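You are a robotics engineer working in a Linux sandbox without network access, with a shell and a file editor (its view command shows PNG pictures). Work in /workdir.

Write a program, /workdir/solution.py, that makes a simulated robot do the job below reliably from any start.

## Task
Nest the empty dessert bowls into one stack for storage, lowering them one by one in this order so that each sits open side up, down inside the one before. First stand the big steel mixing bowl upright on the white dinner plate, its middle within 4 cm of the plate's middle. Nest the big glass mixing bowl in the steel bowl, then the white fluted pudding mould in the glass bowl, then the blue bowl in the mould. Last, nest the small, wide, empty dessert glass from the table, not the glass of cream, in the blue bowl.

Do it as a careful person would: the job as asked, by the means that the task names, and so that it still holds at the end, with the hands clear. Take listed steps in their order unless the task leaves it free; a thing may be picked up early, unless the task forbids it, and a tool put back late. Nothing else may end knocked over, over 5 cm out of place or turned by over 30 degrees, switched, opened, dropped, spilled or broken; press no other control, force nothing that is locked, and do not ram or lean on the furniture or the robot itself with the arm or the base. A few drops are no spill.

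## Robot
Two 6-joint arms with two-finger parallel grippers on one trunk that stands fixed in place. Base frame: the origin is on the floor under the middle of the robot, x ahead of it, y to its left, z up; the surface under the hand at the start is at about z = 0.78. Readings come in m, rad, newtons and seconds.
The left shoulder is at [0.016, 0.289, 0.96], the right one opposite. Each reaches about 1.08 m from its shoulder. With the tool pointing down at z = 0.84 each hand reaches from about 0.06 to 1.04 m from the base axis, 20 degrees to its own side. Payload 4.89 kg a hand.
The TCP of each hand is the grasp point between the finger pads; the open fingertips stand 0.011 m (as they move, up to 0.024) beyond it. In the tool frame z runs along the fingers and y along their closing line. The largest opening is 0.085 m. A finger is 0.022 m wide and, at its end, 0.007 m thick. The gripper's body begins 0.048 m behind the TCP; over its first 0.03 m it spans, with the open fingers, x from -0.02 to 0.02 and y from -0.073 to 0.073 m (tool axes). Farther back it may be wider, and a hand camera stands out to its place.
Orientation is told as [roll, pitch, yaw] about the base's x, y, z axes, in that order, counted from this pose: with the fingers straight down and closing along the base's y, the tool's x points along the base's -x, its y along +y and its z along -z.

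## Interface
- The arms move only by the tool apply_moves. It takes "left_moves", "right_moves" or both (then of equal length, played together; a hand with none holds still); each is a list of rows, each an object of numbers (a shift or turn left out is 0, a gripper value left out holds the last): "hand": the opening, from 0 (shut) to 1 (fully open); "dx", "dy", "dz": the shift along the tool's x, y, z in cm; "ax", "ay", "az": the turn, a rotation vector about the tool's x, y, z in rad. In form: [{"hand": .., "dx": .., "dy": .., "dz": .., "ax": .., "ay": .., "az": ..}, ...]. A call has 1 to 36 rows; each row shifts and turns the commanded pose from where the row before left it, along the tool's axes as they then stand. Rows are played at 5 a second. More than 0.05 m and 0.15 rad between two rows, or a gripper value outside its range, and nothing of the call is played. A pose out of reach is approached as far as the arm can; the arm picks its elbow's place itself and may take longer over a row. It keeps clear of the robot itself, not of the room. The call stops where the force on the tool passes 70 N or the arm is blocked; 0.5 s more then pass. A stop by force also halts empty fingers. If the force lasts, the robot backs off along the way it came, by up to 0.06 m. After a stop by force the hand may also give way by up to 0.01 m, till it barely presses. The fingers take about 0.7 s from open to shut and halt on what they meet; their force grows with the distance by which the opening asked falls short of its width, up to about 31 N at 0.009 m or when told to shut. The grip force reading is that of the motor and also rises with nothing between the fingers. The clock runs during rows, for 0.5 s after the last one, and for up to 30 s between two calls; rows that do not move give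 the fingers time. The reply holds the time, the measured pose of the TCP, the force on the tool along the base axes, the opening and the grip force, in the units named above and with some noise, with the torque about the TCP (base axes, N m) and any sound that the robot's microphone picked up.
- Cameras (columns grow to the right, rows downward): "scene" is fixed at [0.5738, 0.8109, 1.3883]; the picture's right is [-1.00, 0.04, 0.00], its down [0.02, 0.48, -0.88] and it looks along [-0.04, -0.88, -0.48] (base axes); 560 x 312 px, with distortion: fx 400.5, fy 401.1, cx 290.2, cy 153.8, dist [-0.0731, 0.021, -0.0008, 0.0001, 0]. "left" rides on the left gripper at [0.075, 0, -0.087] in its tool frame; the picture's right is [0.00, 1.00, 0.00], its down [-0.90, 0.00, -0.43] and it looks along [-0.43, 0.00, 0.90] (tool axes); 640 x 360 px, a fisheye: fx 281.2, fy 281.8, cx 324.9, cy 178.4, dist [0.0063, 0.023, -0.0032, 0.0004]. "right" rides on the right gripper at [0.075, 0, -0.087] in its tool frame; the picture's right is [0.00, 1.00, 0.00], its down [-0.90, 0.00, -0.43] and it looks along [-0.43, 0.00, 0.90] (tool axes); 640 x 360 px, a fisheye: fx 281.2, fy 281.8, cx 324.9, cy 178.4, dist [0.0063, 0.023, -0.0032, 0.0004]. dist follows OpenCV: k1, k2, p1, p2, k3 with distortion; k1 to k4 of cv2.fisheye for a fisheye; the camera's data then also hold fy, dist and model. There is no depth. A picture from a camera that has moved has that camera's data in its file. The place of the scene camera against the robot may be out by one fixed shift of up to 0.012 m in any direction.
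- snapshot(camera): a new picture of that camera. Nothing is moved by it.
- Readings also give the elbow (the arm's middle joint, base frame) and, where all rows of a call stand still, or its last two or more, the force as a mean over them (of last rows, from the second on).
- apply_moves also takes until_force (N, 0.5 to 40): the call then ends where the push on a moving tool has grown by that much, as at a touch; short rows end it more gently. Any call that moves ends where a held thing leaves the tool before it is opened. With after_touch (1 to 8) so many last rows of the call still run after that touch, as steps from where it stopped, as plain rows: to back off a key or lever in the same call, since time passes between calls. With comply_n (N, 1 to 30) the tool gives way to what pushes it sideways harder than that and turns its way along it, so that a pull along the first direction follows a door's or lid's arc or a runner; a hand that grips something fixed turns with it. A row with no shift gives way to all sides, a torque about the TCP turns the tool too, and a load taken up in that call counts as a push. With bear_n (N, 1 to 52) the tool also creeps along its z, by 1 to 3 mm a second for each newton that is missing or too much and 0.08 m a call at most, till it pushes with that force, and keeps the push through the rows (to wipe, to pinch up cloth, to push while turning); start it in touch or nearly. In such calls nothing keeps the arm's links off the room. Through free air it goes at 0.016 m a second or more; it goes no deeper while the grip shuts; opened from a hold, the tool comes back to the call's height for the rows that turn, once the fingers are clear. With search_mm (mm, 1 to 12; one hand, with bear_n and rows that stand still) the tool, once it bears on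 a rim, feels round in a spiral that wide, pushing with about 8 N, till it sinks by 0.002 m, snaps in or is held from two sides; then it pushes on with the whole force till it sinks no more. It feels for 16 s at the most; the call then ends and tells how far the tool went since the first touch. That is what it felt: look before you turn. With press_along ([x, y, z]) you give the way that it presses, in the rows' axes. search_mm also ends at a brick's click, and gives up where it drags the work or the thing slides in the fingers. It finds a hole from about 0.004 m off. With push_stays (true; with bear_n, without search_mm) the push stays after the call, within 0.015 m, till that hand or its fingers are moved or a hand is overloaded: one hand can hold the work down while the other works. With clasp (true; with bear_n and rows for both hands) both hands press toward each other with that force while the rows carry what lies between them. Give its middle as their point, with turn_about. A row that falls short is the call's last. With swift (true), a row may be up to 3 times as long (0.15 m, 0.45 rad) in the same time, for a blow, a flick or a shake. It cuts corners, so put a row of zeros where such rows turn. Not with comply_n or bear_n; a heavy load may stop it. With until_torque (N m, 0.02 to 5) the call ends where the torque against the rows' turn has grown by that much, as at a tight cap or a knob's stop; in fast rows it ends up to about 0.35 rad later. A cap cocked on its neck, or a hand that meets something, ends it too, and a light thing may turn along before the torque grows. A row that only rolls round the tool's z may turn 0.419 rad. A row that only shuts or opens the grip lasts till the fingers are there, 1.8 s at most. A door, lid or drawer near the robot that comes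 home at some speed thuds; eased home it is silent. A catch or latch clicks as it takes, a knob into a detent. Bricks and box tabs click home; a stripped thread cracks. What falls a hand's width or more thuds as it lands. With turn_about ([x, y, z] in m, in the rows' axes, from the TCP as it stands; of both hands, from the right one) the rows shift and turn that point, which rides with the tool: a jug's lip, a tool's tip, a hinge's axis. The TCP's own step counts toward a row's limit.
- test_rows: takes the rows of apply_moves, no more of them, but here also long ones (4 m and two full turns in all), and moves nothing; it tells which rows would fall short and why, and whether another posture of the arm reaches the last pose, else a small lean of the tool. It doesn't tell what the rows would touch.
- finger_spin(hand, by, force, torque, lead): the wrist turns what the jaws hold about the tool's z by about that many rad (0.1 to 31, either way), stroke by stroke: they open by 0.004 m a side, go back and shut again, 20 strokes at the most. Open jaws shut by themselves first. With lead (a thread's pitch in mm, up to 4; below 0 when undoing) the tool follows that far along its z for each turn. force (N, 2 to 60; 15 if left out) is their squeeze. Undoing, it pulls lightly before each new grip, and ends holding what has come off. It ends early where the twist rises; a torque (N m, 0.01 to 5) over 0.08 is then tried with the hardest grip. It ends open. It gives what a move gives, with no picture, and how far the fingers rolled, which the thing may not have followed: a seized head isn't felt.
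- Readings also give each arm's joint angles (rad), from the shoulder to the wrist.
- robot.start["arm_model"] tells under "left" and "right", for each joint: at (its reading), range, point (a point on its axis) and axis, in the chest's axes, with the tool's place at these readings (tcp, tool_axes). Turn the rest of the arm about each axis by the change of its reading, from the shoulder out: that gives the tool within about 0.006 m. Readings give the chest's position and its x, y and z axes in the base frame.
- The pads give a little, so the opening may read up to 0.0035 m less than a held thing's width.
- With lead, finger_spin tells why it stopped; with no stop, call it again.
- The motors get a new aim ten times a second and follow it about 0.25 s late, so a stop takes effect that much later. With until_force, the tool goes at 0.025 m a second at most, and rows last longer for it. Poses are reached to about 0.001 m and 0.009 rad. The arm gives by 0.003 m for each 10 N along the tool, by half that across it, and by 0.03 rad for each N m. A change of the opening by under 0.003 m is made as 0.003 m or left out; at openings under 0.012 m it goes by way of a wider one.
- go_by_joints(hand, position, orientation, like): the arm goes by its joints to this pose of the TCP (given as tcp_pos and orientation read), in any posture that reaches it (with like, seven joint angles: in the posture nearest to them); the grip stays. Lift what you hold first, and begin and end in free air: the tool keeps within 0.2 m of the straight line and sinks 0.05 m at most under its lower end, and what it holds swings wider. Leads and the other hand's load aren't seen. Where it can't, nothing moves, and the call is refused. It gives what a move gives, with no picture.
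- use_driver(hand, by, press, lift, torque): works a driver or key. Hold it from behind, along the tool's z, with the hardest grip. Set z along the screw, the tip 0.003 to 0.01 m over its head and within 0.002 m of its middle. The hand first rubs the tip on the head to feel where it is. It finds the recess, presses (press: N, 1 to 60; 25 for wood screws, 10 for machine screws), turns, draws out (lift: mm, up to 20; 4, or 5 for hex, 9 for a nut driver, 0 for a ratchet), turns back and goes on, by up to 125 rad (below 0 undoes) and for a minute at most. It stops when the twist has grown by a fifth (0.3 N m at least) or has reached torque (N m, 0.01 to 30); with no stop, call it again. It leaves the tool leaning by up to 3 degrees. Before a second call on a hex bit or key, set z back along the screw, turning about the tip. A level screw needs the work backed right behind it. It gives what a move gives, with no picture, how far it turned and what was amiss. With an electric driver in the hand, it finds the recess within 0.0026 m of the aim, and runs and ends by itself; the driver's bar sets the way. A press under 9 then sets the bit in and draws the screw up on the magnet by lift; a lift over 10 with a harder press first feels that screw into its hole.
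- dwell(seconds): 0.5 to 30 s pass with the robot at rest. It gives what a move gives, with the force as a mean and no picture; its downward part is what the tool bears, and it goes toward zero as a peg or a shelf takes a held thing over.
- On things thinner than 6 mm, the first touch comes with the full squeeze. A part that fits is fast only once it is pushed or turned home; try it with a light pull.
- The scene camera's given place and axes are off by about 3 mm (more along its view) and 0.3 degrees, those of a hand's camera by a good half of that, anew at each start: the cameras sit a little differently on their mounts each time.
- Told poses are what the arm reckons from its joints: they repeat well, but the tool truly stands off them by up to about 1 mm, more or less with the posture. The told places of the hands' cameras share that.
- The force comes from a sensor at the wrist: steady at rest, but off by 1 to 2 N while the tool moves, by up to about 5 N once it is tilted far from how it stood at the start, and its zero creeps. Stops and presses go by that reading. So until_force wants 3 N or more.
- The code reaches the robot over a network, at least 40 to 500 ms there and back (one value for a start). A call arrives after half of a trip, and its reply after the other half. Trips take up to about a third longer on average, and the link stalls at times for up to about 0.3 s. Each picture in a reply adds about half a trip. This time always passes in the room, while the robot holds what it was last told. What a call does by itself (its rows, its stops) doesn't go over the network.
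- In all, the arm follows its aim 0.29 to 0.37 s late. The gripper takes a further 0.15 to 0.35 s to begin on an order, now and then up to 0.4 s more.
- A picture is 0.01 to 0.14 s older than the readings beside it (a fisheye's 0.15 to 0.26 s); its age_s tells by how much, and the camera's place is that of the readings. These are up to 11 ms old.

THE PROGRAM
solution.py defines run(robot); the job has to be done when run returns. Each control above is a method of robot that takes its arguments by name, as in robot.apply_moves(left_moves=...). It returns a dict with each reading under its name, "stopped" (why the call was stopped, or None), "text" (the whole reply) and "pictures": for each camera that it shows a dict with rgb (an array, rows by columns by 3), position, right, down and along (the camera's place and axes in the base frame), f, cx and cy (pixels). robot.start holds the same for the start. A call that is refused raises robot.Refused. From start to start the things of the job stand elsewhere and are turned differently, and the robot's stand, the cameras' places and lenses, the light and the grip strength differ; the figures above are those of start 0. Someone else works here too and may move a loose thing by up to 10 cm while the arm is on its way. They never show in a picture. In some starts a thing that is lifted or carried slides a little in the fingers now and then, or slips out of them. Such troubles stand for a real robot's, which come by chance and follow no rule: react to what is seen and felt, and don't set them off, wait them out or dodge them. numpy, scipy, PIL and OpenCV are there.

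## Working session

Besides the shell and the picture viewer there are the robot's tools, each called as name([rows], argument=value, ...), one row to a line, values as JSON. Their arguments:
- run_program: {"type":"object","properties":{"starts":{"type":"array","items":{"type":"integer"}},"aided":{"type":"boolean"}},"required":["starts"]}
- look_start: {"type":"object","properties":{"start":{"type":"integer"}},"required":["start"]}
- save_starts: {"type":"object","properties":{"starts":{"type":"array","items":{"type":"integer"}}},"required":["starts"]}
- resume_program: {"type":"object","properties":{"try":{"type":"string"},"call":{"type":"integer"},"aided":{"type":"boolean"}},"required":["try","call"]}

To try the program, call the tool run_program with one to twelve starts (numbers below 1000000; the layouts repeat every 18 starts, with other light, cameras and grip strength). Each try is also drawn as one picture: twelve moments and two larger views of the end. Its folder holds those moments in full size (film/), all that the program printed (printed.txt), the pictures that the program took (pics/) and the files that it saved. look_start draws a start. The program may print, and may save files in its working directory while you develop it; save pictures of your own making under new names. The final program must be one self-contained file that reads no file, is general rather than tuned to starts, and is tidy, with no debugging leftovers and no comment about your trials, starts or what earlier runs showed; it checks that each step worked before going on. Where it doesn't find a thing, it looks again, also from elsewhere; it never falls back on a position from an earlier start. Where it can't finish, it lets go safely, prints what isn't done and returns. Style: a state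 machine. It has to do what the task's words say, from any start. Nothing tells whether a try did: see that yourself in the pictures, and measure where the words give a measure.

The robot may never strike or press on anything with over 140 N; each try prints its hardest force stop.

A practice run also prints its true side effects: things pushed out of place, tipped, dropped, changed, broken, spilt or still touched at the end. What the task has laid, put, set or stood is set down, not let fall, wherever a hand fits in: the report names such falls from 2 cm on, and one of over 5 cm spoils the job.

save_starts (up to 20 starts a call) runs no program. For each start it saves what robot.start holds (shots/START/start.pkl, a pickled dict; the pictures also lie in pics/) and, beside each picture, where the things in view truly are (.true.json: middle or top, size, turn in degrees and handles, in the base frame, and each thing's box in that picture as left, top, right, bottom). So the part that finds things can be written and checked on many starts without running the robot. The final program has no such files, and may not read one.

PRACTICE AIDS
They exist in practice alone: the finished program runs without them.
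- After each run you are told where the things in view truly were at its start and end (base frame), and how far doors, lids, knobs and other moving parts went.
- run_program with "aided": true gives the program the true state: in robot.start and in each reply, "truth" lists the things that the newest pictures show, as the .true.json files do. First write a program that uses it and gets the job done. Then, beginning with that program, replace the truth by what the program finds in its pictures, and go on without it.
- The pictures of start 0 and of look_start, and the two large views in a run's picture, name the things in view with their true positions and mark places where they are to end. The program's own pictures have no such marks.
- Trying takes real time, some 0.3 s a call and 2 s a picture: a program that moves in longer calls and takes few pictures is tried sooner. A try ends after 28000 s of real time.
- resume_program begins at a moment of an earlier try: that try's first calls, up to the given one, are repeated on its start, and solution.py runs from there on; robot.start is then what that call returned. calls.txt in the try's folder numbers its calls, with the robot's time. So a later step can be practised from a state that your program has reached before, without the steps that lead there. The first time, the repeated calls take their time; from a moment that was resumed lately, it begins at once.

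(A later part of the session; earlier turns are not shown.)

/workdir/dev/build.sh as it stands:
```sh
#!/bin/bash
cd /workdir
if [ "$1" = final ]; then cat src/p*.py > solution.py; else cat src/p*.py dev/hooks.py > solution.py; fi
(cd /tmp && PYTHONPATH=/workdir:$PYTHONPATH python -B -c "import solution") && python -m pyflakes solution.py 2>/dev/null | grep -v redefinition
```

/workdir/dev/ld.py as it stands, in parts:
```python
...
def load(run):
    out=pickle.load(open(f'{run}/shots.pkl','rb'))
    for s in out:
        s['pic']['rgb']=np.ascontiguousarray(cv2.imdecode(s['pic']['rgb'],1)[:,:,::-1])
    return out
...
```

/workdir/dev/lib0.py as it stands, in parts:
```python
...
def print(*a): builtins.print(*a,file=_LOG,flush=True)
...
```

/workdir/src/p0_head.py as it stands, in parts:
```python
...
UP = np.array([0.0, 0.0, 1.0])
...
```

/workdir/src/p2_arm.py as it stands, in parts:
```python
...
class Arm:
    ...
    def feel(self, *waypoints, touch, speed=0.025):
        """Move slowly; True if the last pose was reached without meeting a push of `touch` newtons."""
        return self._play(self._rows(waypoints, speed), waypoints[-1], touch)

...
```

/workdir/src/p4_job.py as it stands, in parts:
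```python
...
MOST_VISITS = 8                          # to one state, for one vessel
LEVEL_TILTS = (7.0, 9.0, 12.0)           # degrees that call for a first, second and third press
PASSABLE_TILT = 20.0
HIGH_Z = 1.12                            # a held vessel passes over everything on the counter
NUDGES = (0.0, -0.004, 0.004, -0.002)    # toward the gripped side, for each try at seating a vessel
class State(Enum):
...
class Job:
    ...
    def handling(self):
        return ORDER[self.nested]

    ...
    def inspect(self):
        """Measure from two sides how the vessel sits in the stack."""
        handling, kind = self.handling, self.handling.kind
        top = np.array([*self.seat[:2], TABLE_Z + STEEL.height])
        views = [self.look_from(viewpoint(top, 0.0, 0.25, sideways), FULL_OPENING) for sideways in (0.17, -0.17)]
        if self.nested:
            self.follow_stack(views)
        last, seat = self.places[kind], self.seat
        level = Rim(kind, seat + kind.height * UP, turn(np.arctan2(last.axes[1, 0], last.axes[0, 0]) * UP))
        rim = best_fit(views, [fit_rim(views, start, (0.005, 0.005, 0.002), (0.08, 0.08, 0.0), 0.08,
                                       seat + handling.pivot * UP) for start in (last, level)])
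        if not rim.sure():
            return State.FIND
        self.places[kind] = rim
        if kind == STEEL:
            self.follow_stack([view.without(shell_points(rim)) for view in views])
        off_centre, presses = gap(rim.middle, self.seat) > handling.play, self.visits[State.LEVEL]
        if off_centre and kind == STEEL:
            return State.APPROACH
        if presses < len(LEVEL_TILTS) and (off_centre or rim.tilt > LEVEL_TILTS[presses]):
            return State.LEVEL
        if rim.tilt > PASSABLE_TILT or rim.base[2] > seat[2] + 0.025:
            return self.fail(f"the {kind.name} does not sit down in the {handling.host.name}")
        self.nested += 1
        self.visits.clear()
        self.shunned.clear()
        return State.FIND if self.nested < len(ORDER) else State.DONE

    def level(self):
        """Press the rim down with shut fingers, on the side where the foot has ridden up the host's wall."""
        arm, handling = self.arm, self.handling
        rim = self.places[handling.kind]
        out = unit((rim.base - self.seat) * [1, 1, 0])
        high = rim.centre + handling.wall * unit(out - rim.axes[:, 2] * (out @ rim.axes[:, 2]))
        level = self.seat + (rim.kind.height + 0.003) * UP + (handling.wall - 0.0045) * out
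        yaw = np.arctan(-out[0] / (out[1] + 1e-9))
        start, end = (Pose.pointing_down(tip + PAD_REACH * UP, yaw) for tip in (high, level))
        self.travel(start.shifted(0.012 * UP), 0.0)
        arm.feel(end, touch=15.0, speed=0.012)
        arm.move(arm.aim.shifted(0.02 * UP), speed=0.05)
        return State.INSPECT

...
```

run_program(starts=[125,250019,314159,777767,123457], aided=true)

```text
start 125: the program ran to its end; ended at 268 s after 152 calls; force stops 0; side effects: none; picture: runs/023_start125/film.png
truly, at the start (base frame, m): steel mixing bowl middle [0.417, 0.165, 0.842], turned 4.0 degrees; dinner plate middle [0.405, -0.132, 0.792], turned -173.0 degrees; glass mixing bowl middle [0.764, -0.439, 0.83], turned 7.0 degrees; steel bowl top [0.417, 0.165, 0.784], turned 4.0 degrees; fluted pudding mould middle [0.491, -0.499, 0.82], turned 37.0 degrees; glass bowl top [0.764, -0.439, 0.786], turned 7.0 degrees; blue bowl middle [0.858, -0.223, 0.811], turned -90.0 degrees; mould top [0.491, -0.499, 0.785], turned 37.0 degrees; dessert glass middle [0.637, 0.026, 0.811], turned -88.0 degrees; blender speed dial middle [0.707, 0.009, 0.857], turned to 0.0 degrees (shut 0.0, open 135.0); pulse button middle [0.713, 0.004, 0.818], slid to -0.0 (shut 0.0, open 0.003); teaspoon middle [0.692, 0.224, 0.834], turned -75.0 degrees; small black cup middle [0.698, 0.195, 0.808], turned -90.0 degrees; blender base middle [0.795, 0.009, 0.857], turned -90.0 degrees
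truly, at the end (base frame, m): steel mixing bowl middle [0.403, -0.132, 0.849], turned 54.0 degrees; dinner plate middle [0.405, -0.132, 0.792], turned -173.0 degrees; glass mixing bowl middle [0.402, -0.131, 0.851], turned -2.0 degrees; steel bowl top [0.403, -0.132, 0.79], turned 54.0 degrees; fluted pudding mould middle [0.402, -0.129, 0.85], turned 43.0 degrees; glass bowl top [0.401, -0.128, 0.806], turned -2.0 degrees; blue bowl middle [0.403, -0.131, 0.845], turned -5.0 degrees; mould top [0.402, -0.126, 0.815], turned 43.0 degrees; dessert glass middle [0.4, -0.131, 0.85], turned -27.0 degrees; blue bowl top [0.402, -0.128, 0.819], turned -5.0 degrees; drinking glass middle [0.708, -0.191, 0.826], turned -90.0 degrees
truly, parts that move: blender speed dial turns from 0 (shut) to 135 (open) degrees: 0 at the start, 0 to 0 on the way, 0 at the end; pulse button slides from 0 (shut) to 3 (open) mm: -0 at the start, -0 to -0 on the way, -0 at the end; jug safety pin slides from 0 (shut) to 5 (open) mm: -0 at the start, -0 to -0 on the way, -0 at the end
Done: all five vessels are nested on the plate.

start 250019: the program ran to its end; ended at 346 s after 172 calls; force stops 0; side effects: none; picture: runs/023_start250019/film.png
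truly, at the start (base frame, m): steel mixing bowl middle [0.417, 0.165, 0.842], turned 4.0 degrees; dinner plate middle [0.405, -0.132, 0.792], turned -173.0 degrees; glass mixing bowl middle [0.764, -0.439, 0.83], turned 7.0 degrees; steel bowl top [0.417, 0.165, 0.784], turned 4.0 degrees; fluted pudding mould middle [0.491, -0.499, 0.82], turned 37.0 degrees; glass bowl top [0.764, -0.439, 0.786], turned 7.0 degrees; blue bowl middle [0.858, -0.223, 0.811], turned -90.0 degrees; mould top [0.491, -0.499, 0.785], turned 37.0 degrees; dessert glass middle [0.637, 0.026, 0.811], turned -88.0 degrees; blender speed dial middle [0.707, 0.009, 0.857], turned to 0.0 degrees (shut 0.0, open 135.0); pulse button middle [0.713, 0.004, 0.818], slid to -0.0 (shut 0.0, open 0.003); teaspoon middle [0.692, 0.224, 0.834], turned -75.0 degrees; small black cup middle [0.698, 0.195, 0.808], turned -90.0 degrees; blender base middle [0.795, 0.009, 0.857], turned -90.0 degrees
truly, at the end (base frame, m): steel mixing bowl middle [0.4, -0.129, 0.849], turned 53.0 degrees; dinner plate middle [0.405, -0.132, 0.792], turned -173.0 degrees; glass mixing bowl middle [0.399, -0.129, 0.851], turned 2.0 degrees; steel bowl top [0.4, -0.129, 0.79], turned 53.0 degrees; fluted pudding mould middle [0.399, -0.128, 0.85], turned 43.0 degrees; glass bowl top [0.397, -0.13, 0.806], turned 2.0 degrees; blue bowl middle [0.399, -0.128, 0.845], turned -7.0 degrees; mould top [0.399, -0.128, 0.814], turned 43.0 degrees; dessert glass middle [0.397, -0.126, 0.85], turned -19.0 degrees; blue bowl top [0.398, -0.128, 0.819], turned -7.0 degrees; drinking glass middle [0.708, -0.19, 0.826], turned -90.0 degrees
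truly, parts that move: blender speed dial turns from 0 (shut) to 135 (open) degrees: 0 at the start, 0 to 0 on the way, 0 at the end; pulse button slides from 0 (shut) to 3 (open) mm: -0 at the start, -0 to -0 on the way, -0 at the end; jug safety pin slides from 0 (shut) to 5 (open) mm: -0 at the start, -0 to -0 on the way, -0 at the end
Done: all five vessels are nested on the plate.

start 314159: the program ran to its end; ended at 382 s after 182 calls; force stops 0; side effects: none; picture: runs/023_start314159/film.png
truly, at the start (base frame, m): steel mixing bowl middle [0.52, 0.221, 0.842], turned 90.0 degrees; dinner plate middle [0.57, -0.12, 0.792], turned -90.0 degrees; glass mixing bowl middle [0.865, -0.407, 0.83], turned -100.0 degrees; steel bowl top [0.52, 0.221, 0.784], turned 90.0 degrees; fluted pudding mould middle [0.511, -0.42, 0.82], turned -47.0 degrees; glass bowl top [0.865, -0.407, 0.786], turned -100.0 degrees; blue bowl middle [0.992, -0.151, 0.811], turned -57.0 degrees; mould top [0.511, -0.42, 0.785], turned -47.0 degrees; dessert glass middle [0.72, 0.02, 0.811], turned -90.0 degrees
truly, at the end (base frame, m): steel mixing bowl middle [0.567, -0.123, 0.849], turned 90.0 degrees; dinner plate middle [0.57, -0.12, 0.792], turned -90.0 degrees; glass mixing bowl middle [0.567, -0.121, 0.851], turned -114.0 degrees; steel bowl top [0.567, -0.123, 0.79], turned 90.0 degrees; fluted pudding mould middle [0.568, -0.121, 0.85], turned -38.0 degrees; glass bowl top [0.567, -0.119, 0.806], turned -114.0 degrees; blue bowl middle [0.564, -0.125, 0.847], turned -59.0 degrees; mould top [0.57, -0.118, 0.815], turned -38.0 degrees; dessert glass middle [0.568, -0.122, 0.851], turned -100.0 degrees; blue bowl top [0.565, -0.124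, 0.82], turned -59.0 degrees; drinking glass middle [0.808, -0.14, 0.826], turned -90.0 degrees
truly, parts that move: blender speed dial turns from 0 (shut) to 135 (open) degrees: 0 at the start, 0 to 0 on the way, 0 at the end; pulse button slides from 0 (shut) to 3 (open) mm: -0 at the start, -0 to -0 on the way, -0 at the end; jug safety pin slides from 0 (shut) to 5 (open) mm: -0 at the start, -0 to -0 on the way, -0 at the end
Done: all five vessels are nested on the plate.

start 777767: the program ran to its end; ended at 310 s after 158 calls; force stops 0; side effects: none; picture: runs/023_start777767/film.png
truly, at the start (base frame, m): steel mixing bowl middle [0.52, 0.221, 0.842], turned 90.0 degrees; dinner plate middle [0.57, -0.12, 0.792], turned -90.0 degrees; glass mixing bowl middle [0.865, -0.407, 0.83], turned -100.0 degrees; steel bowl top [0.52, 0.221, 0.784], turned 90.0 degrees; fluted pudding mould middle [0.511, -0.42, 0.82], turned -47.0 degrees; glass bowl top [0.865, -0.407, 0.786], turned -100.0 degrees; blue bowl middle [0.992, -0.151, 0.811], turned -57.0 degrees; mould top [0.511, -0.42, 0.785], turned -47.0 degrees; dessert glass middle [0.72, 0.02, 0.811], turned -90.0 degrees
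truly, at the end (base frame, m): steel mixing bowl middle [0.568, -0.118, 0.849], turned 90.0 degrees; dinner plate middle [0.57, -0.12, 0.792], turned -90.0 degrees; glass mixing bowl middle [0.567, -0.118, 0.851], turned -104.0 degrees; steel bowl top [0.568, -0.118, 0.79], turned 90.0 degrees; fluted pudding mould middle [0.568, -0.117, 0.85], turned -36.0 degrees; glass bowl top [0.566, -0.116, 0.806], turned -104.0 degrees; blue bowl middle [0.567, -0.117, 0.845], turned -54.0 degrees; mould top [0.568, -0.114, 0.815], turned -36.0 degrees; dessert glass middle [0.568, -0.119, 0.85], turned -99.0 degrees; blue bowl top [0.567, -0.115, 0.819], turned -54.0 degrees; drinking glass middle [0.808, -0.14, 0.826], turned -90.0 degrees
truly, parts that move: blender speed dial turns from 0 (shut) to 135 (open) degrees: 0 at the start, 0 to 0 on the way, 0 at the end; pulse button slides from 0 (shut) to 3 (open) mm: -0 at the start, -0 to -0 on the way, -0 at the end; jug safety pin slides from 0 (shut) to 5 (open) mm: -0 at the start, -0 to -0 on the way, -0 at the end
Done: all five vessels are nested on the plate.

start 123457: the program ran to its end; ended at 332 s after 176 calls; force stops 0; side effects: none; picture: runs/023_start123457/film.png
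truly, at the start (base frame, m): steel mixing bowl middle [0.5, 0.14, 0.842], turned -90.0 degrees; dinner plate middle [0.52, -0.17, 0.792], turned -90.0 degrees; glass mixing bowl middle [0.838, -0.476, 0.83], turned 112.0 degrees; steel bowl top [0.5, 0.14, 0.784], turned -90.0 degrees; fluted pudding mould middle [0.525, -0.51, 0.82], turned -125.0 degrees; glass bowl top [0.838, -0.476, 0.786], turned 112.0 degrees; blue bowl middle [0.908, -0.223, 0.811], turned -90.0 degrees; mould top [0.525, -0.51, 0.785], turned -125.0 degrees; dessert glass middle [0.697, 0.043, 0.811], turned -4.0 degrees; blue bowl top [0.908, -0.223, 0.784], turned -90.0 degrees
truly, at the end (base frame, m): steel mixing bowl middle [0.515, -0.167, 0.849], turned -70.0 degrees; dinner plate middle [0.52, -0.17, 0.792], turned -90.0 degrees; glass mixing bowl middle [0.515, -0.166, 0.851], turned 113.0 degrees; steel bowl top [0.515, -0.167, 0.79], turned -70.0 degrees; fluted pudding mould middle [0.515, -0.166, 0.85], turned -116.0 degrees; glass bowl top [0.514, -0.164, 0.806], turned 113.0 degrees; blue bowl middle [0.511, -0.174, 0.849], turned -77.0 degrees; mould top [0.516, -0.163, 0.815], turned -116.0 degrees; dessert glass middle [0.517, -0.167, 0.853], turned 18.0 degrees; blue bowl top [0.51, -0.175, 0.822], turned -77.0 degrees; drinking glass middle [0.758, -0.191, 0.826], turned -90.0 degrees
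truly, parts that move: blender speed dial turns from 0 (shut) to 135 (open) degrees: 0 at the start, 0 to 0 on the way, 0 at the end; pulse button slides from 0 (shut) to 3 (open) mm: -0 at the start, -0 to -0 on the way, -0 at the end; jug safety pin slides from 0 (shut) to 5 (open) mm: -0 at the start, -0 to -0 on the way, -0 at the end
Done: all five vessels are nested on the plate.
```

```bash
cd /workdir && python dev/dig.py runs/023_* | sed 's/F<#2[0-9] desse[^>]*>/F/; s/ e\[[-0-9, ]*\])/)/g' | grep -v "^steel" | cut -c1-260
```

```text
## runs/023_start123457 Done: all five vessels are nested on the plate.
glass: F b140 Li aside w6.3 C(b141 z1084) Lo T928 I(t12/10)(t8/10) LEVEL I(t6/2)(t4/2)
flute: F b54 Li aside w11.6 C(b62 z1048)<#26 steel e[6, -5, 1] t0.9/0 s0.92> Lo T907 F@91[2.8, 5.6, -0.7] F@92[3.8, 8.1, 1.3] I(t10/5)(t5/5)
blue : F b230 Li w5.0 C(b243 z1018) Lo T906 I(t6/3)(t2/3) LEVEL I(t2/3)(t2/3) LEVEL I(t2/3)(t2/3) LEVEL I(t2/3)(t2/3)
desse: F b190 Li aside w4.3 C(b213 z1021) Lo T894 I(t2/3)(t3/3)
  end: steel(-5,3,849 t0) glass(-5,4,851 t3) flute(-5,4,850 t5) blue (-9,-4,849 t3) desse(-3,3,853 t3)
## runs/023_start125 Done: all five vessels are nested on the plate.
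glass: F b140 Li w6.5 C(b132 z1085) Lo T930 I(t16/16)(t10/16) LEVEL I(t6/3)(t3/3)
flute: F b82 Li aside w11.6 C(b87 z1048)<#25 flute e[-3, -4, 10] t10.4/14 s0.73><#25 flute sup0.73 seen0.55>[True sw5.4 z-14.9]<#26 steel e[16, -10, 2] t0.6/0 s0.86> Lo T906 F@92[0.3, 6.6, 0.7] I(t11/6)(t6/6)
blue : F b230 Li w4.8 C(b313 z1016) Lo T905 I(t2/6)(t6/6)
desse: F b250 Li w5.3 C(b313 z1019) Lo T893 I(t4/6)(t3/6)
  end: steel(-2,0,849 t0) glass(-3,1,851 t3) flute(-3,3,850 t6) blue (-2,1,845 t6) desse(-5,1,850 t6)
## runs/023_start250019 Done: all five vessels are nested on the plate.
glass: F b140 Li w5.9 C(b139 z1086) Lo T926 I(t10/12)(t9/12) LEVEL I(t4/5)(t3/5)
flute: F b82 Li aside w11.7 C(b88 z1050)<#25 flute e[3, -8, 6] t9.6/14 s0.70><#25 flute sup0.70 seen0.55>[True sw7.5 z-7.7]<#26 steel e[16, -8, 0] t0.1/0 s0.78> Lo T913 F@92[-1.1, 5.9, 1.2] I(t6/1)(t1/1)
blue : F b230 Li w4.8 C(b312 z1019) Lo T906 I(t3/1)(t2/1)
desse: F b240 Li w5.3 C(b312 z1009)<#41 desse e[4 1 -3] t6.0/1 s0.89>[False sw6.2 z10.8] PUT_BACK T853<#42 desse e[2 0 -2] t1.1/6 s0.93> F b240 Li w5.3 C(b312 z1009) Lo T892 I(t1/1)(t1/1)
  end: steel(-5,3,849 t0) glass(-6,3,851 t3) flute(-6,4,850 t1) blue (-6,4,845 t1) desse(-8,6,850 t1)
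## runs/023_start314159 Done: all five vessels are nested on the plate.
glass: F b140 Li w5.6 C(b129 z1085) Lo T929 F@63[-0.4, 0.3, 5.1] I(t12/12)(t10/12) LEVEL I(t5/3)(t2/3)
flute: F b44 Li w11.5 C(b51 z1046) Lo T906 F@98[4.8, 5.4, 0.7] I(t10/5)(t5/5)
blue : F b230 Li w4.1 C(b232 z1019) Lo T907 I(t5/1)(t1/1) LEVEL I(t0/1)(t1/1) LEVEL I(t1/1)(t0/1) LEVEL I(t1/1)(t1/1)
desse: F b110 Li w5.2 C(b102 z1018) Lo T895 I(t3/3)(t0/3)
  end: steel(-3,-3,849 t0) glass(-3,-1,851 t3) flute(-2,-1,850 t5) blue (-6,-5,847 t3) desse(-2,-2,851 t3)
## runs/023_start777767 Done: all five vessels are nested on the plate.
glass: F b140 Li w5.5 C(b139 z1084) Lo T929 I(t11/9)(t7/9) LEVEL I(t6/3)(t3/3)
flute: F b44 Li w11.7 C(b51 z1049) Lo T909 F@98[5.4, 5.5, 0.9] I(t9/4)(t4/4)
blue : F b230 Li w3.5 C(b233 z1021) Lo T908 I(t2/4)(t5/4)
desse: F b110 Li w5.3 C(b103 z1010) Lo T891 I(t4/4)(t2/4)
  end: steel(-2,2,849 t0) glass(-3,2,851 t4) flute(-2,3,850 t4) blue (-3,3,845 t4) desse(-2,1,850 t4)
```

```bash
cd /workdir && for s in 123457 314159; do echo $s; awk '/== LOWER blue/,/== FIND dess/' runs/023_start$s/log.txt | grep -v "steel m" | cut -c1-130 | head -34; done; python - <<'E'
import pickle
for s in (123457,314159):
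    for sh in pickle.load(open(f'/workdir/runs/023_start{s}/shots.pkl','rb')):
        if sh['tag'].startswith('INSPECT blue'):
            T=sh['truth']; print(s,sh['n'],[(k[:9],T[k]['centre'],T[k].get('tilt')) for k in('fluted pudding mould','mould top','blue bowl','blue bowl top') if k in T][:4])
E
```

```text
123457
== LOWER blue bo
    fit_ #35 blue bo [516 -164 917] tilt 14.3 sup 0.95 seen 0.57 | err [0.6 1.0 1.5] true tilt 15
  116 t214.0 [487 -223 938] [6 -0 -26] F[-0.7 0.1 0.1] w5.0 g25 
  117 t216.5 [487 -223 906] [6 -0 -26] F[0.2 0.2 -0.9] w5.0 g24 row 10 (right hand): TOUCH by as much as was asked; the commanded 
== RELEASE blue bo
  118 t218.3 [487 -223 907] [6 -0 -26] F[0.2 0.0 -0.4] w12.9 g1 
  119 t220.1 [490 -218 907] [6 -0 -26] F[-0.1 -0.4 0.1] w25.1 g0 
  120 t222.4 [488 -221 937] [6 -0 -26] F[0.6 0.3 -0.5] w25.1 g0 
== INSPECT blue bo
  121 t224.6 [483 -230 1030] [6 -0 -26] F[-0.1 -0.1 -0.2] w25.1 g0 
  122 t227.4 [515 3 1069] [0 0 -0] F[0.3 -0.1 0.4] w84.8 g0 
  124 t230.7 [514 -338 1068] [0 0 -0] F[0.3 0.6 0.1] w84.8 g0 
    fit_ #37 blue bo [512 -172 885] tilt 6.0 sup 0.95 seen 1.00 | err [-0.3 -0.1 5.4] true tilt 3
    fit_ #37 blue bo [512 -172 881] tilt 2.2 sup 0.97 seen 1.00 | err [0.6 1.9 1.2] true tilt 3
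== LEVEL blue bo
  126 t234.3 [488 -232 919] [0 0 -21] F[0.3 -0.4 0.2] w0.0 g21 
  127 t237.1 [492 -222 905] [0 0 -21] F[0.0 -0.3 0.6] w0.0 g21 
  128 t239.2 [492 -221 924] [0 0 -21] F[-0.3 0.4 0.2] w0.0 g22 
== INSPECT blue bo
  129 t241.4 [492 -222 1030] [0 0 -21] F[-0.2 0.4 -0.5] w0.0 g22 
  130 t244.2 [514 5 1069] [0 0 -0] F[-0.1 -0.1 0.5] w85.1 g0 
  132 t247.6 [514 -335 1068] [0 -0 -0] F[0.9 0.9 0.3] w85.1 g0 
    fit_ #39 blue bo [512 -172 881] tilt 2.2 sup 0.97 seen 1.00 | err [0.5 2.1 1.9] true tilt 3
    fit_ #39 blue bo [513 -172 881] tilt 2.2 sup 0.98 seen 1.00 | err [0.9 2.4 1.4] true tilt 3
== LEVEL blue bo
  134 t251.3 [488 -232 920] [0 0 -22] F[0.3 -0.1 0.7] w0.0 g21 
  135 t254.2 [491 -221 904] [0 0 -22] F[0.5 0.0 1.0] w0.0 g21 
  136 t256.4 [491 -221 924] [0 0 -22] F[0.4 0.0 -0.3] w0.0 g22 
== INSPECT blue bo
  137 t258.6 [491 -221 1031] [0 0 -22] F[0.3 -0.1 -0.3] w0.0 g21 
  138 t261.4 [515 5 1069] [0 0 -0] F[-0.2 -0.2 0.6] w85.1 g0 
  140 t264.7 [514 -335 1068] [0 -0 -0] F[0.2 0.4 0.0] w85.1 g0 
    fit_ #41 blue bo [512 -172 881] tilt 2.2 sup 0.97 seen 1.00 | err [0.5 1.8 1.6] true tilt 3
    fit_ #41 blue bo [512 -172 880] tilt 2.0 sup 0.98 seen 1.00 | err [0.6 2.1 0.9] true tilt 3
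314159
== LOWER blue bo
    fit_ #37 blue bo [567 -120 917] tilt 14.1 sup 0.95 seen 0.58 | err [0.0 0.6 1.2] true tilt 14
  122 t254.9 [528 -173 939] [6 -0 -38] F[0.0 0.1 -0.2] w4.1 g24 
  123 t257.6 [528 -173 907] [6 -0 -38] F[0.2 -0.2 0.2] w4.1 g24 row 10 (right hand): TOUCH by as much as was asked; the commanded 
== RELEASE blue bo
  124 t259.3 [528 -173 907] [6 -0 -38] F[0.1 -0.3 0.0] w12.9 g1 
  125 t261.2 [531 -169 908] [6 -0 -38] F[-0.2 -0.4 -0.5] w25.2 g0 
  126 t263.5 [529 -171 937] [6 -0 -38] F[0.1 -0.5 -0.3] w25.2 g0 
== INSPECT blue bo
  127 t265.9 [522 -179 1030] [7 -0 -38] F[-0.1 -0.1 -0.5] w25.2 g0 
  128 t268.8 [568 47 1069] [0 0 -0] F[0.0 0.1 -0.6] w85.1 g0 
  130 t272.7 [567 -294 1067] [0 0 -0] F[0.0 0.1 -0.6] w85.1 g0 
    fit_ #39 blue bo [564 -129 884] tilt 4.6 sup 0.96 seen 1.00 | err [-1.6 -2.4 5.4] true tilt 1
    fit_ #39 blue bo [564 -129 880] tilt 0.6 sup 0.97 seen 1.00 | err [-0.2 -0.6 1.5] true tilt 1
== LEVEL blue bo
  132 t276.8 [538 -190 917] [0 0 -22] F[0.5 -0.6 -0.1] w0.0 g20 
  133 t279.8 [543 -179 904] [0 0 -22] F[0.3 0.0 0.7] w0.0 g20 
  134 t282.1 [542 -180 924] [0 0 -22] F[0.6 0.2 -0.7] w0.0 g20 
== INSPECT blue bo
  135 t284.5 [543 -180 1030] [0 0 -22] F[0.5 0.3 -0.6] w0.0 g19 
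  136 t287.4 [566 46 1068] [0 0 -0] F[0.2 -0.2 0.3] w84.7 g0 
  138 t291.3 [566 -294 1067] [0 0 -0] F[0.1 0.9 0.0] w84.7 g0 
    fit_ #41 blue bo [564 -129 880] tilt 0.5 sup 0.98 seen 1.00 | err [-0.3 -0.3 1.9] true tilt 1
    fit_ #41 blue bo [564 -129 880] tilt 0.6 sup 0.98 seen 1.00 | err [-0.2 -0.4 1.6] true tilt 1
== LEVEL blue bo
  140 t295.7 [538 -189 917] [0 0 -23] F[0.2 -0.4 0.6] w0.0 g22 
  141 t298.6 [542 -179 904] [0 0 -23] F[0.4 0.1 -0.1] w0.0 g22 
  142 t300.9 [541 -179 924] [0 0 -23] F[0.2 0.1 -0.2] w0.0 g21 
== INSPECT blue bo
  143 t303.4 [542 -179 1029] [0 0 -23] F[0.5 0.0 -0.8] w0.0 g22 
  144 t306.3 [566 47 1068] [0 0 -0] F[0.6 -0.5 -0.3] w84.7 g0 
  146 t310.3 [565 -294 1067] [0 0 -0] F[0.5 0.5 -0.6] w84.7 g0 
    fit_ #43 blue bo [564 -129 880] tilt 0.7 sup 0.97 seen 1.00 | err [-0.3 -0.9 1.9] true tilt 1
    fit_ #43 blue bo [564 -130 880] tilt 0.5 sup 0.97 seen 1.00 | err [-0.2 -0.9 1.6] true tilt 1
123457 123 [('fluted pu', [0.515, -0.166, 0.85], 5), ('blue bowl', [0.511, -0.175, 0.849], 3)]
123457 125 [('fluted pu', [0.515, -0.166, 0.85], 5), ('blue bowl', [0.511, -0.175, 0.849], 3)]
123457 131 [('fluted pu', [0.515, -0.166, 0.85], 5), ('blue bowl', [0.511, -0.175, 0.849], 3)]
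123457 133 [('fluted pu', [0.515, -0.166, 0.85], 5), ('blue bowl', [0.511, -0.175, 0.849], 3)]
123457 139 [('fluted pu', [0.515, -0.166, 0.85], 5), ('blue bowl', [0.511, -0.175, 0.849], 3)]
123457 141 [('fluted pu', [0.515, -0.166, 0.85], 5), ('blue bowl', [0.511, -0.175, 0.849], 3)]
123457 147 [('fluted pu', [0.515, -0.166, 0.85], 5), ('blue bowl', [0.511, -0.175, 0.849], 3)]
123457 149 [('fluted pu', [0.515, -0.166, 0.85], 5), ('blue bowl', [0.511, -0.175, 0.849], 3)]
314159 129 [('fluted pu', [0.568, -0.121, 0.85], 5), ('blue bowl', [0.564, -0.129, 0.848], 1)]
314159 131 [('fluted pu', [0.568, -0.121, 0.85], 5), ('blue bowl', [0.564, -0.129, 0.848], 1)]
314159 137 [('fluted pu', [0.568, -0.121, 0.85], 5), ('blue bowl', [0.564, -0.129, 0.848], 1)]
314159 139 [('fluted pu', [0.568, -0.121, 0.85], 5), ('blue bowl', [0.564, -0.129, 0.848], 1)]
314159 145 [('fluted pu', [0.568, -0.121, 0.85], 5), ('blue bowl', [0.564, -0.129, 0.848], 1)]
314159 147 [('fluted pu', [0.568, -0.121, 0.85], 5), ('blue bowl', [0.564, -0.129, 0.848], 1)]
314159 153 [('fluted pu', [0.568, -0.121, 0.85], 5), ('blue bowl', [0.564, -0.129, 0.848], 1)]
314159 155 [('fluted pu', [0.568, -0.121, 0.85], 5), ('blue bowl', [0.564, -0.129, 0.848], 1)]
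```

```bash
cd /workdir && python - <<'E'
def sub(p,old,new):
    s=open(p).read(); assert s.count(old)==1,(p,old); open(p,'w').write(s.replace(old,new))
p='src/p4_job.py'
sub(p,'''        level = self.seat + (rim.kind.height + 0.003) * UP + (handling.wall - 0.0045) * out
''','''        low = self.seat + (handling.wall - 0.0045) * out
        low[2] = min(low[2] + rim.kind.height + 0.003, high[2] - 0.008)
''')
sub(p,'for tip in (high, level))','for tip in (high, low))')
sub(p,'arm.feel(end, touch=15.0, speed=0.012)','arm.feel(start, end, touch=15.0, speed=0.012)')
E
dev/build.sh; grep -n "^1[12][0-9] " runs/023_start123457/calls.txt | tail -8; sed -n 1,40p dev/ex8.py
```

```text
122:122 227.4 s apply_moves
123:123 227.4 s snapshot
124:124 230.7 s apply_moves
125:125 230.8 s snapshot
126:126 234.3 s apply_moves
127:127 237.1 s apply_moves
128:128 239.2 s apply_moves
129:129 241.4 s apply_moves
_done=set()
def _once(k):
    if k in _done: return False
    _done.add(k); return True
_carry=Job.carry
def carry(self):
    n=self.nested
    shift={0:(0.05,-0.05,0),1:(-0.06,0.05,0),2:(0.0,0.09,0),3:(0.025,0.01,0),4:(0.07,-0.06,0)}[n]
    if _once(('shift',n)):
        log('##### stack misplaced',shift)
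        for k in self.stack: self.places[k]=replace(self.places[k],centre=self.places[k].centre+shift)
    return _carry(self)
Job.carry=carry
_insp=Job.inspect
def inspect(self):
    global PLATE_OFFSET
    PLATE_OFFSET=-1 if _once('regrip') else 0.025
    return _insp(self)
Job.inspect=inspect
```

run_program(starts=[314159,123457,120,777767], aided=true)

```text
start 314159: the program ran to its end; ended at 363 s after 168 calls; force stops 0; side effects: none; picture: runs/024_start314159/film.png
truly, at the start (base frame, m): steel mixing bowl middle [0.52, 0.221, 0.842], turned 90.0 degrees; dinner plate middle [0.57, -0.12, 0.792], turned -90.0 degrees; glass mixing bowl middle [0.865, -0.407, 0.83], turned -100.0 degrees; steel bowl top [0.52, 0.221, 0.784], turned 90.0 degrees; fluted pudding mould middle [0.511, -0.42, 0.82], turned -47.0 degrees; glass bowl top [0.865, -0.407, 0.786], turned -100.0 degrees; blue bowl middle [0.992, -0.151, 0.811], turned -57.0 degrees; mould top [0.511, -0.42, 0.785], turned -47.0 degrees; dessert glass middle [0.72, 0.02, 0.811], turned -90.0 degrees
truly, at the end (base frame, m): steel mixing bowl middle [0.569, -0.117, 0.849], turned 90.0 degrees; dinner plate middle [0.57, -0.12, 0.792], turned -90.0 degrees; glass mixing bowl middle [0.568, -0.115, 0.851], turned -113.0 degrees; steel bowl top [0.568, -0.117, 0.79], turned 90.0 degrees; fluted pudding mould middle [0.569, -0.115, 0.85], turned -39.0 degrees; glass bowl top [0.568, -0.113, 0.806], turned -113.0 degrees; blue bowl middle [0.567, -0.115, 0.845], turned -57.0 degrees; mould top [0.571, -0.112, 0.815], turned -39.0 degrees; dessert glass middle [0.567, -0.119, 0.85], turned -103.0 degrees; blue bowl top [0.569, -0.113, 0.819], turned -57.0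 degrees; drinking glass middle [0.808, -0.14, 0.826], turned -90.0 degrees
truly, parts that move: blender speed dial turns from 0 (shut) to 135 (open) degrees: 0 at the start, 0 to 0 on the way, 0 at the end; pulse button slides from 0 (shut) to 3 (open) mm: -0 at the start, -0 to -0 on the way, -0 at the end; jug safety pin slides from 0 (shut) to 5 (open) mm: -0 at the start, -0 to -0 on the way, -0 at the end
Done: all five vessels are nested on the plate.

start 123457: the program ran to its end; ended at 326 s after 168 calls; force stops 0; side effects: none; picture: runs/024_start123457/film.png
truly, at the start (base frame, m): steel mixing bowl middle [0.5, 0.14, 0.842], turned -90.0 degrees; dinner plate middle [0.52, -0.17, 0.792], turned -90.0 degrees; glass mixing bowl middle [0.838, -0.476, 0.83], turned 112.0 degrees; steel bowl top [0.5, 0.14, 0.784], turned -90.0 degrees; fluted pudding mould middle [0.525, -0.51, 0.82], turned -125.0 degrees; glass bowl top [0.838, -0.476, 0.786], turned 112.0 degrees; blue bowl middle [0.908, -0.223, 0.811], turned -90.0 degrees; mould top [0.525, -0.51, 0.785], turned -125.0 degrees; dessert glass middle [0.697, 0.043, 0.811], turned -4.0 degrees; blue bowl top [0.908, -0.223, 0.784], turned -90.0 degrees
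truly, at the end (base frame, m): steel mixing bowl middle [0.517, -0.169, 0.849], turned -70.0 degrees; dinner plate middle [0.52, -0.17, 0.792], turned -90.0 degrees; glass mixing bowl middle [0.518, -0.168, 0.851], turned 112.0 degrees; steel bowl top [0.517, -0.169, 0.79], turned -70.0 degrees; fluted pudding mould middle [0.518, -0.167, 0.85], turned -118.0 degrees; glass bowl top [0.518, -0.165, 0.806], turned 112.0 degrees; blue bowl middle [0.517, -0.169, 0.845], turned -79.0 degrees; mould top [0.52, -0.163, 0.815], turned -118.0 degrees; dessert glass middle [0.518, -0.17, 0.85], turned 14.0 degrees; blue bowl top [0.518, -0.166, 0.819], turned -79.0 degrees; drinking glass middle [0.758, -0.191, 0.826], turned -90.0 degrees
truly, parts that move: blender speed dial turns from 0 (shut) to 135 (open) degrees: 0 at the start, 0 to 0 on the way, 0 at the end; pulse button slides from 0 (shut) to 3 (open) mm: -0 at the start, -0 to -0 on the way, -0 at the end; jug safety pin slides from 0 (shut) to 5 (open) mm: -0 at the start, -0 to -0 on the way, -0 at the end
Done: all five vessels are nested on the plate.

start 120: the program ran to its end; ended at 299 s after 158 calls; force stops 0; side effects: none; picture: runs/024_start120/film.png
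truly, at the start (base frame, m): steel mixing bowl middle [0.555, 0.167, 0.842], turned 175.0 degrees; dinner plate middle [0.52, -0.17, 0.792], turned -90.0 degrees; glass mixing bowl middle [0.841, -0.486, 0.83], turned -124.0 degrees; steel bowl top [0.555, 0.167, 0.784], turned 175.0 degrees; fluted pudding mould middle [0.513, -0.499, 0.82], turned 24.0 degrees; glass bowl top [0.841, -0.486, 0.786], turned -124.0 degrees; blue bowl middle [0.908, -0.223, 0.811], turned -90.0 degrees; mould top [0.513, -0.499, 0.785], turned 24.0 degrees; dessert glass middle [0.67, -0.03, 0.811], turned -90.0 degrees; blue bowl top [0.908, -0.223, 0.784], turned -90.0 degrees; blender speed dial middle [0.757, 0.009, 0.857], turned to 0.0 degrees (shut 0.0, open 135.0)
truly, at the end (base frame, m): steel mixing bowl middle [0.516, -0.169, 0.849], turned -166.0 degrees; dinner plate middle [0.52, -0.17, 0.792], turned -90.0 degrees; glass mixing bowl middle [0.515, -0.168, 0.851], turned -127.0 degrees; steel bowl top [0.516, -0.169, 0.79], turned -166.0 degrees; fluted pudding mould middle [0.516, -0.168, 0.85], turned 26.0 degrees; glass bowl top [0.514, -0.166, 0.806], turned -127.0 degrees; blue bowl middle [0.516, -0.169, 0.845], turned -72.0 degrees; mould top [0.516, -0.165, 0.815], turned 26.0 degrees; dessert glass middle [0.518, -0.172, 0.85], turned -92.0 degrees; blue bowl top [0.516, -0.167, 0.819], turned -72.0 degrees; drinking glass middle [0.758, -0.191, 0.826], turned -90.0 degrees
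truly, parts that move: blender speed dial turns from 0 (shut) to 135 (open) degrees: 0 at the start, 0 to 0 on the way, 0 at the end; pulse button slides from 0 (shut) to 3 (open) mm: -0 at the start, -0 to -0 on the way, -0 at the end; jug safety pin slides from 0 (shut) to 5 (open) mm: -0 at the start, -0 to -0 on the way, -0 at the end
Done: all five vessels are nested on the plate.

start 777767: the program ran to its end; ended at 317 s after 158 calls; force stops 0; side effects: none; picture: runs/024_start777767/film.png
truly, at the start (base frame, m): steel mixing bowl middle [0.52, 0.221, 0.842], turned 90.0 degrees; dinner plate middle [0.57, -0.12, 0.792], turned -90.0 degrees; glass mixing bowl middle [0.865, -0.407, 0.83], turned -100.0 degrees; steel bowl top [0.52, 0.221, 0.784], turned 90.0 degrees; fluted pudding mould middle [0.511, -0.42, 0.82], turned -47.0 degrees; glass bowl top [0.865, -0.407, 0.786], turned -100.0 degrees; blue bowl middle [0.992, -0.151, 0.811], turned -57.0 degrees; mould top [0.511, -0.42, 0.785], turned -47.0 degrees; dessert glass middle [0.72, 0.02, 0.811], turned -90.0 degrees
truly, at the end (base frame, m): steel mixing bowl middle [0.566, -0.12, 0.849], turned 90.0 degrees; dinner plate middle [0.57, -0.12, 0.792], turned -90.0 degrees; glass mixing bowl middle [0.566, -0.12, 0.851], turned -103.0 degrees; steel bowl top [0.566, -0.12, 0.79], turned 90.0 degrees; fluted pudding mould middle [0.565, -0.119, 0.85], turned -51.0 degrees; glass bowl top [0.563, -0.12, 0.806], turned -103.0 degrees; blue bowl middle [0.565, -0.119, 0.845], turned -66.0 degrees; mould top [0.562, -0.117, 0.815], turned -51.0 degrees; dessert glass middle [0.569, -0.119, 0.85], turned -86.0 degrees; blue bowl top [0.563, -0.118, 0.819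], turned -66.0 degrees; drinking glass middle [0.808, -0.14, 0.826], turned -90.0 degrees
truly, parts that move: blender speed dial turns from 0 (shut) to 135 (open) degrees: 0 at the start, 0 to 0 on the way, 0 at the end; pulse button slides from 0 (shut) to 3 (open) mm: -0 at the start, -0 to -0 on the way, -0 at the end; jug safety pin slides from 0 (shut) to 5 (open) mm: -0 at the start, -0 to -0 on the way, -0 at the end
Done: all five vessels are nested on the plate.
```

```bash
cd /workdir && python dev/dig.py runs/024_* | sed 's/F<#2[0-9] desse[^>]*>/F/; s/ e\[[-0-9, ]*\])/)/g' | grep -v "^steel\|^desse" | cut -c1-200; for r in runs/024_*; do grep -A3 "== LEVEL blue" $r/log.txt | cut -c1-120; done
```

```text
## runs/024_start120 Done: all five vessels are nested on the plate.
glass: F b140 Li aside w5.6 C(b140 z1084) Lo T928 F@63[0.2, 0.4, 5.1] I(t17/16)(t15/16) LEVEL I(t7/3)(t3/3)
flute: F b69 Li aside w11.5 C(b69 z1050) Lo T908 F@98[1.4, 6.0, 1.7] I(t9/4)(t4/4)
blue : F b230 Li w4.8 C(b251 z1021) Lo T906 I(t3/4)(t4/4)
  end: steel(-4,1,849 t0) glass(-5,2,851 t3) flute(-4,2,850 t4) blue (-4,1,845 t4) desse(-2,-2,850 t4)
## runs/024_start123457 Done: all five vessels are nested on the plate.
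glass: F b140 Li aside w5.6 C(b140 z1082) Lo T930 F@57[0.3, 0.2, 6.0] I(t12/9)(t8/9) LEVEL I(t7/3)(t4/3)
flute: F b54 Li aside w11.6 C(b60 z1047) Lo T904 F@92[3.5, 6.5, 1.0] I(t7/6)(t6/6)
blue : F b230 Li w5.0 C(b241 z1017) Lo T907 I(t5/2)(t1/2) LEVEL I(t1/1)(t2/1) LEVEL I(t6/6)(t7/6)
  end: steel(-3,1,849 t0) glass(-2,2,851 t3) flute(-2,3,850 t6) blue (-3,1,845 t6) desse(-2,0,850 t6)
## runs/024_start314159 Done: all five vessels are nested on the plate.
glass: F b140 Li w5.2 C(b130 z1083) Lo T926 I(t14/15)(t12/15) LEVEL I(t5/3)(t2/3)
flute: F b43 Li w11.5 C(b51 z1046) Lo T906 F@92[4.6, 5.1, 0.5] I(t10/6)(t6/6)
blue : F b230 Li w4.4 C(b231 z1016) Lo T905 I(t4/3)(t2/3) LEVEL I(t1/1)(t1/1) LEVEL I(t6/6)(t5/6)
  end: steel(-1,3,849 t0) glass(-2,5,851 t3) flute(-1,5,850 t6) blue (-3,5,845 t6) desse(-3,1,850 t6)
## runs/024_start777767 Done: all five vessels are nested on the plate.
glass: F b140 Li w5.5 C(b138 z1084) Lo T928 F@57[-0.7, -0.1, 5.6] I(t12/10)(t11/10) LEVEL I(t4/3)(t1/3)
flute: F b43<#23 flute e[-48, -19, 0] t0.0/0 s0.21><#23 flute sup0.21 seen0.71> F<#24 desse e[-2, 7, 0] t0.0/0 s0.18> b134 Li w11.7 C(b128 z1049)<#28 steel e[17, -2, -1] t0.7/0 s0.89> Lo T906 F@98[-4.
blue : F b230 Li w4.0 C(b220 z1018) Lo T903 I(t6/5)(t5/5)
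  end: steel(-4,0,849 t0) glass(-4,0,851 t3) flute(-5,1,850 t5) blue (-5,1,845 t5) desse(-1,1,850 t5)
== LEVEL blue bo
  126 t242.6 [495 -236 919] [0 0 -18] F[0.0 0.4 0.0] w0.0 g22 
  127 t246.8 [498 -224 898] [0 0 -18] F[-0.4 -0.3 0.3] w0.0 g23 
  128 t248.9 [498 -225 919] [0 0 -18] F[0.6 0.3 -0.1] w0.0 g22 
--
== LEVEL blue bo
  134 t261.0 [504 -237 916] [0 0 -10] F[-0.2 0.0 0.8] w0.0 g22 
  135 t264.9 [506 -226 896] [0 0 -10] F[0.1 0.0 0.5] w0.0 g22 
  136 t267.1 [506 -226 916] [0 0 -10] F[0.4 0.2 -0.2] w0.0 g22 
== LEVEL blue bo
  126 t274.5 [529 -178 920] [-0 0 -32] F[0.3 -0.1 -0.2] w0.0 g22 
  127 t278.8 [536 -167 900] [-0 0 -32] F[0.4 -0.5 0.3] w0.0 g21 
  128 t281.2 [535 -167 920] [-0 0 -32] F[0.6 -0.1 -0.9] w0.0 g22 
--
== LEVEL blue bo
  134 t294.9 [526 -174 916] [0 -0 -36] F[0.5 0.5 1.0] w0.0 g22 
  135 t299.0 [533 -166 896] [0 -0 -36] F[0.1 0.2 -0.7] w0.0 g22 
  136 t301.4 [532 -165 916] [0 -0 -36] F[0.4 -0.4 -1.0] w0.0 g22 
```

```bash
cd /workdir && python - <<'E'
def sub(p,old,new):
    s=open(p).read(); assert s.count(old)==1,(p,old); open(p,'w').write(s.replace(old,new))
p='src/p4_job.py'
sub(p,'high[2] - 0.008)','high[2] - LEAST_PRESS)')
sub(p,'''PASSABLE_TILT = 20.0
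''','''OWN_TILT = 4.0                           # ... if this much of it is not just the host's
LEAST_PRESS = 0.011                      # how far a press goes down from the rim
PASSABLE_TILT = 20.0
''')
sub(p,'''LEVEL_TILTS = (7.0, 9.0, 12.0)           # degrees that call for a first, second and third press
''','''LEVEL_TILTS = (7.0, 9.0, 12.0)           # degrees of tilt that call for a first, second and third press ...
''')
sub(p,'''        if presses < len(LEVEL_TILTS) and (off_centre or rim.tilt > LEVEL_TILTS[presses]):
            return State.LEVEL
''','''        if presses < len(LEVEL_TILTS):
            if off_centre or rim.tilt > max(LEVEL_TILTS[presses], self.places[handling.host].tilt + OWN_TILT):
                return State.LEVEL
''')
E
dev/build.sh final; awk 'length>120' solution.py | wc -l; cp solution.py dev/final_v2.py; diff dev/final_v1.py solution.py
```

```text
0
590a591
>     play: float              # nested, its middle may stand this far off the stack's
603,607c604,608
< ORDER = (Handling(STEEL, PLATE, 0.126, 13, 0.042, 0.0158, 3.3, 0, 0.00, 0.006, 0.012),
<          Handling(GLASS, STEEL, 0.1135, 20, 0.045, 0.0065, 8.5, 22, 0.11, 0.015, 0.012),
<          Handling(MOULD, GLASS, 0.085, 13, 0.035, 0.0120, 8.8, 14, 0.03, 0.009, 0.020),
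<          Handling(BLUE, MOULD, 0.065, 21, 0.018, 0.0043, 1.3, 14, 0.06, 0.006, 0.011),
<          Handling(DESSERT, BLUE, 0.043, 11, 0.021, 0.0050, 1.6, 5, 0.00, 0.004, 0.012))
---
> ORDER = (Handling(STEEL, PLATE, 0.126, 13, 0.042, 0.0158, 3.3, 0, 0.00, 0.006, 0.012, 0.025),
>          Handling(GLASS, STEEL, 0.1135, 20, 0.045, 0.0065, 8.5, 22, 0.11, 0.015, 0.012, 0.010),
>          Handling(MOULD, GLASS, 0.085, 13, 0.035, 0.0120, 8.8, 14, 0.03, 0.009, 0.020, 0.010),
>          Handling(BLUE, MOULD, 0.065, 21, 0.018, 0.0043, 1.3, 14, 0.06, 0.006, 0.011, 0.0055),
>          Handling(DESSERT, BLUE, 0.043, 11, 0.021, 0.0050, 1.6, 5, 0.00, 0.004, 0.012, 0.018))
788c789,791
< LEVEL_TILTS = (7.0, 9.0, 12.0)           # degrees that call for a first, second and third press
---
> LEVEL_TILTS = (7.0, 9.0, 12.0)           # degrees of tilt that call for a first, second and third press ...
> OWN_TILT = 4.0                           # ... if this much of it is not just the host's
> LEAST_PRESS = 0.011                      # how far a press goes down from the rim
791,792c794
< NUDGES = (0.0, -0.004, 0.004, -0.002)     # toward the gripped side, for each try at seating a vessel
< PLATE_OFFSET = 0.025                     # of the steel bowl's middle; the task allows 0.04
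---
> NUDGES = (0.0, -0.004, 0.004, -0.002)    # toward the gripped side, for each try at seating a vessel
1147,1151c1149,1154
<             if gap(rim.middle, self.seat) > PLATE_OFFSET:
<                 return State.APPROACH
<         presses = self.visits[State.LEVEL]
<         if presses < len(LEVEL_TILTS) and rim.tilt > LEVEL_TILTS[presses]:
<             return State.LEVEL
---
>         off_centre, presses = gap(rim.middle, self.seat) > handling.play, self.visits[State.LEVEL]
>         if off_centre and kind == STEEL:
>             return State.APPROACH
>         if presses < len(LEVEL_TILTS):
>             if off_centre or rim.tilt > max(LEVEL_TILTS[presses], self.places[handling.host].tilt + OWN_TILT):
>                 return State.LEVEL
1160c1163
<         """Press the high side of a leaning vessel's rim down with shut fingers."""
---
>         """Press the rim down with shut fingers, on the side where the foot has ridden up the host's wall."""
1163c1166
<         out = -unit(rim.axes[:, 2] * [1, 1, 0])
---
>         out = unit((rim.base - self.seat) * [1, 1, 0])
1165c1168,1169
<         level = self.seat + (rim.kind.height + 0.003) * UP + (handling.wall - 0.0045) * out
---
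>         low = self.seat + (handling.wall - 0.0045) * out
>         low[2] = min(low[2] + rim.kind.height + 0.003, high[2] - LEAST_PRESS)
1167c1171
<         start, end = (Pose.pointing_down(tip + PAD_REACH * UP, yaw) for tip in (high, level))
---
>         start, end = (Pose.pointing_down(tip + PAD_REACH * UP, yaw) for tip in (high, low))
1169c1173
<         arm.feel(end, touch=15.0, speed=0.012)
---
>         arm.feel(start, end, touch=15.0, speed=0.012)
```

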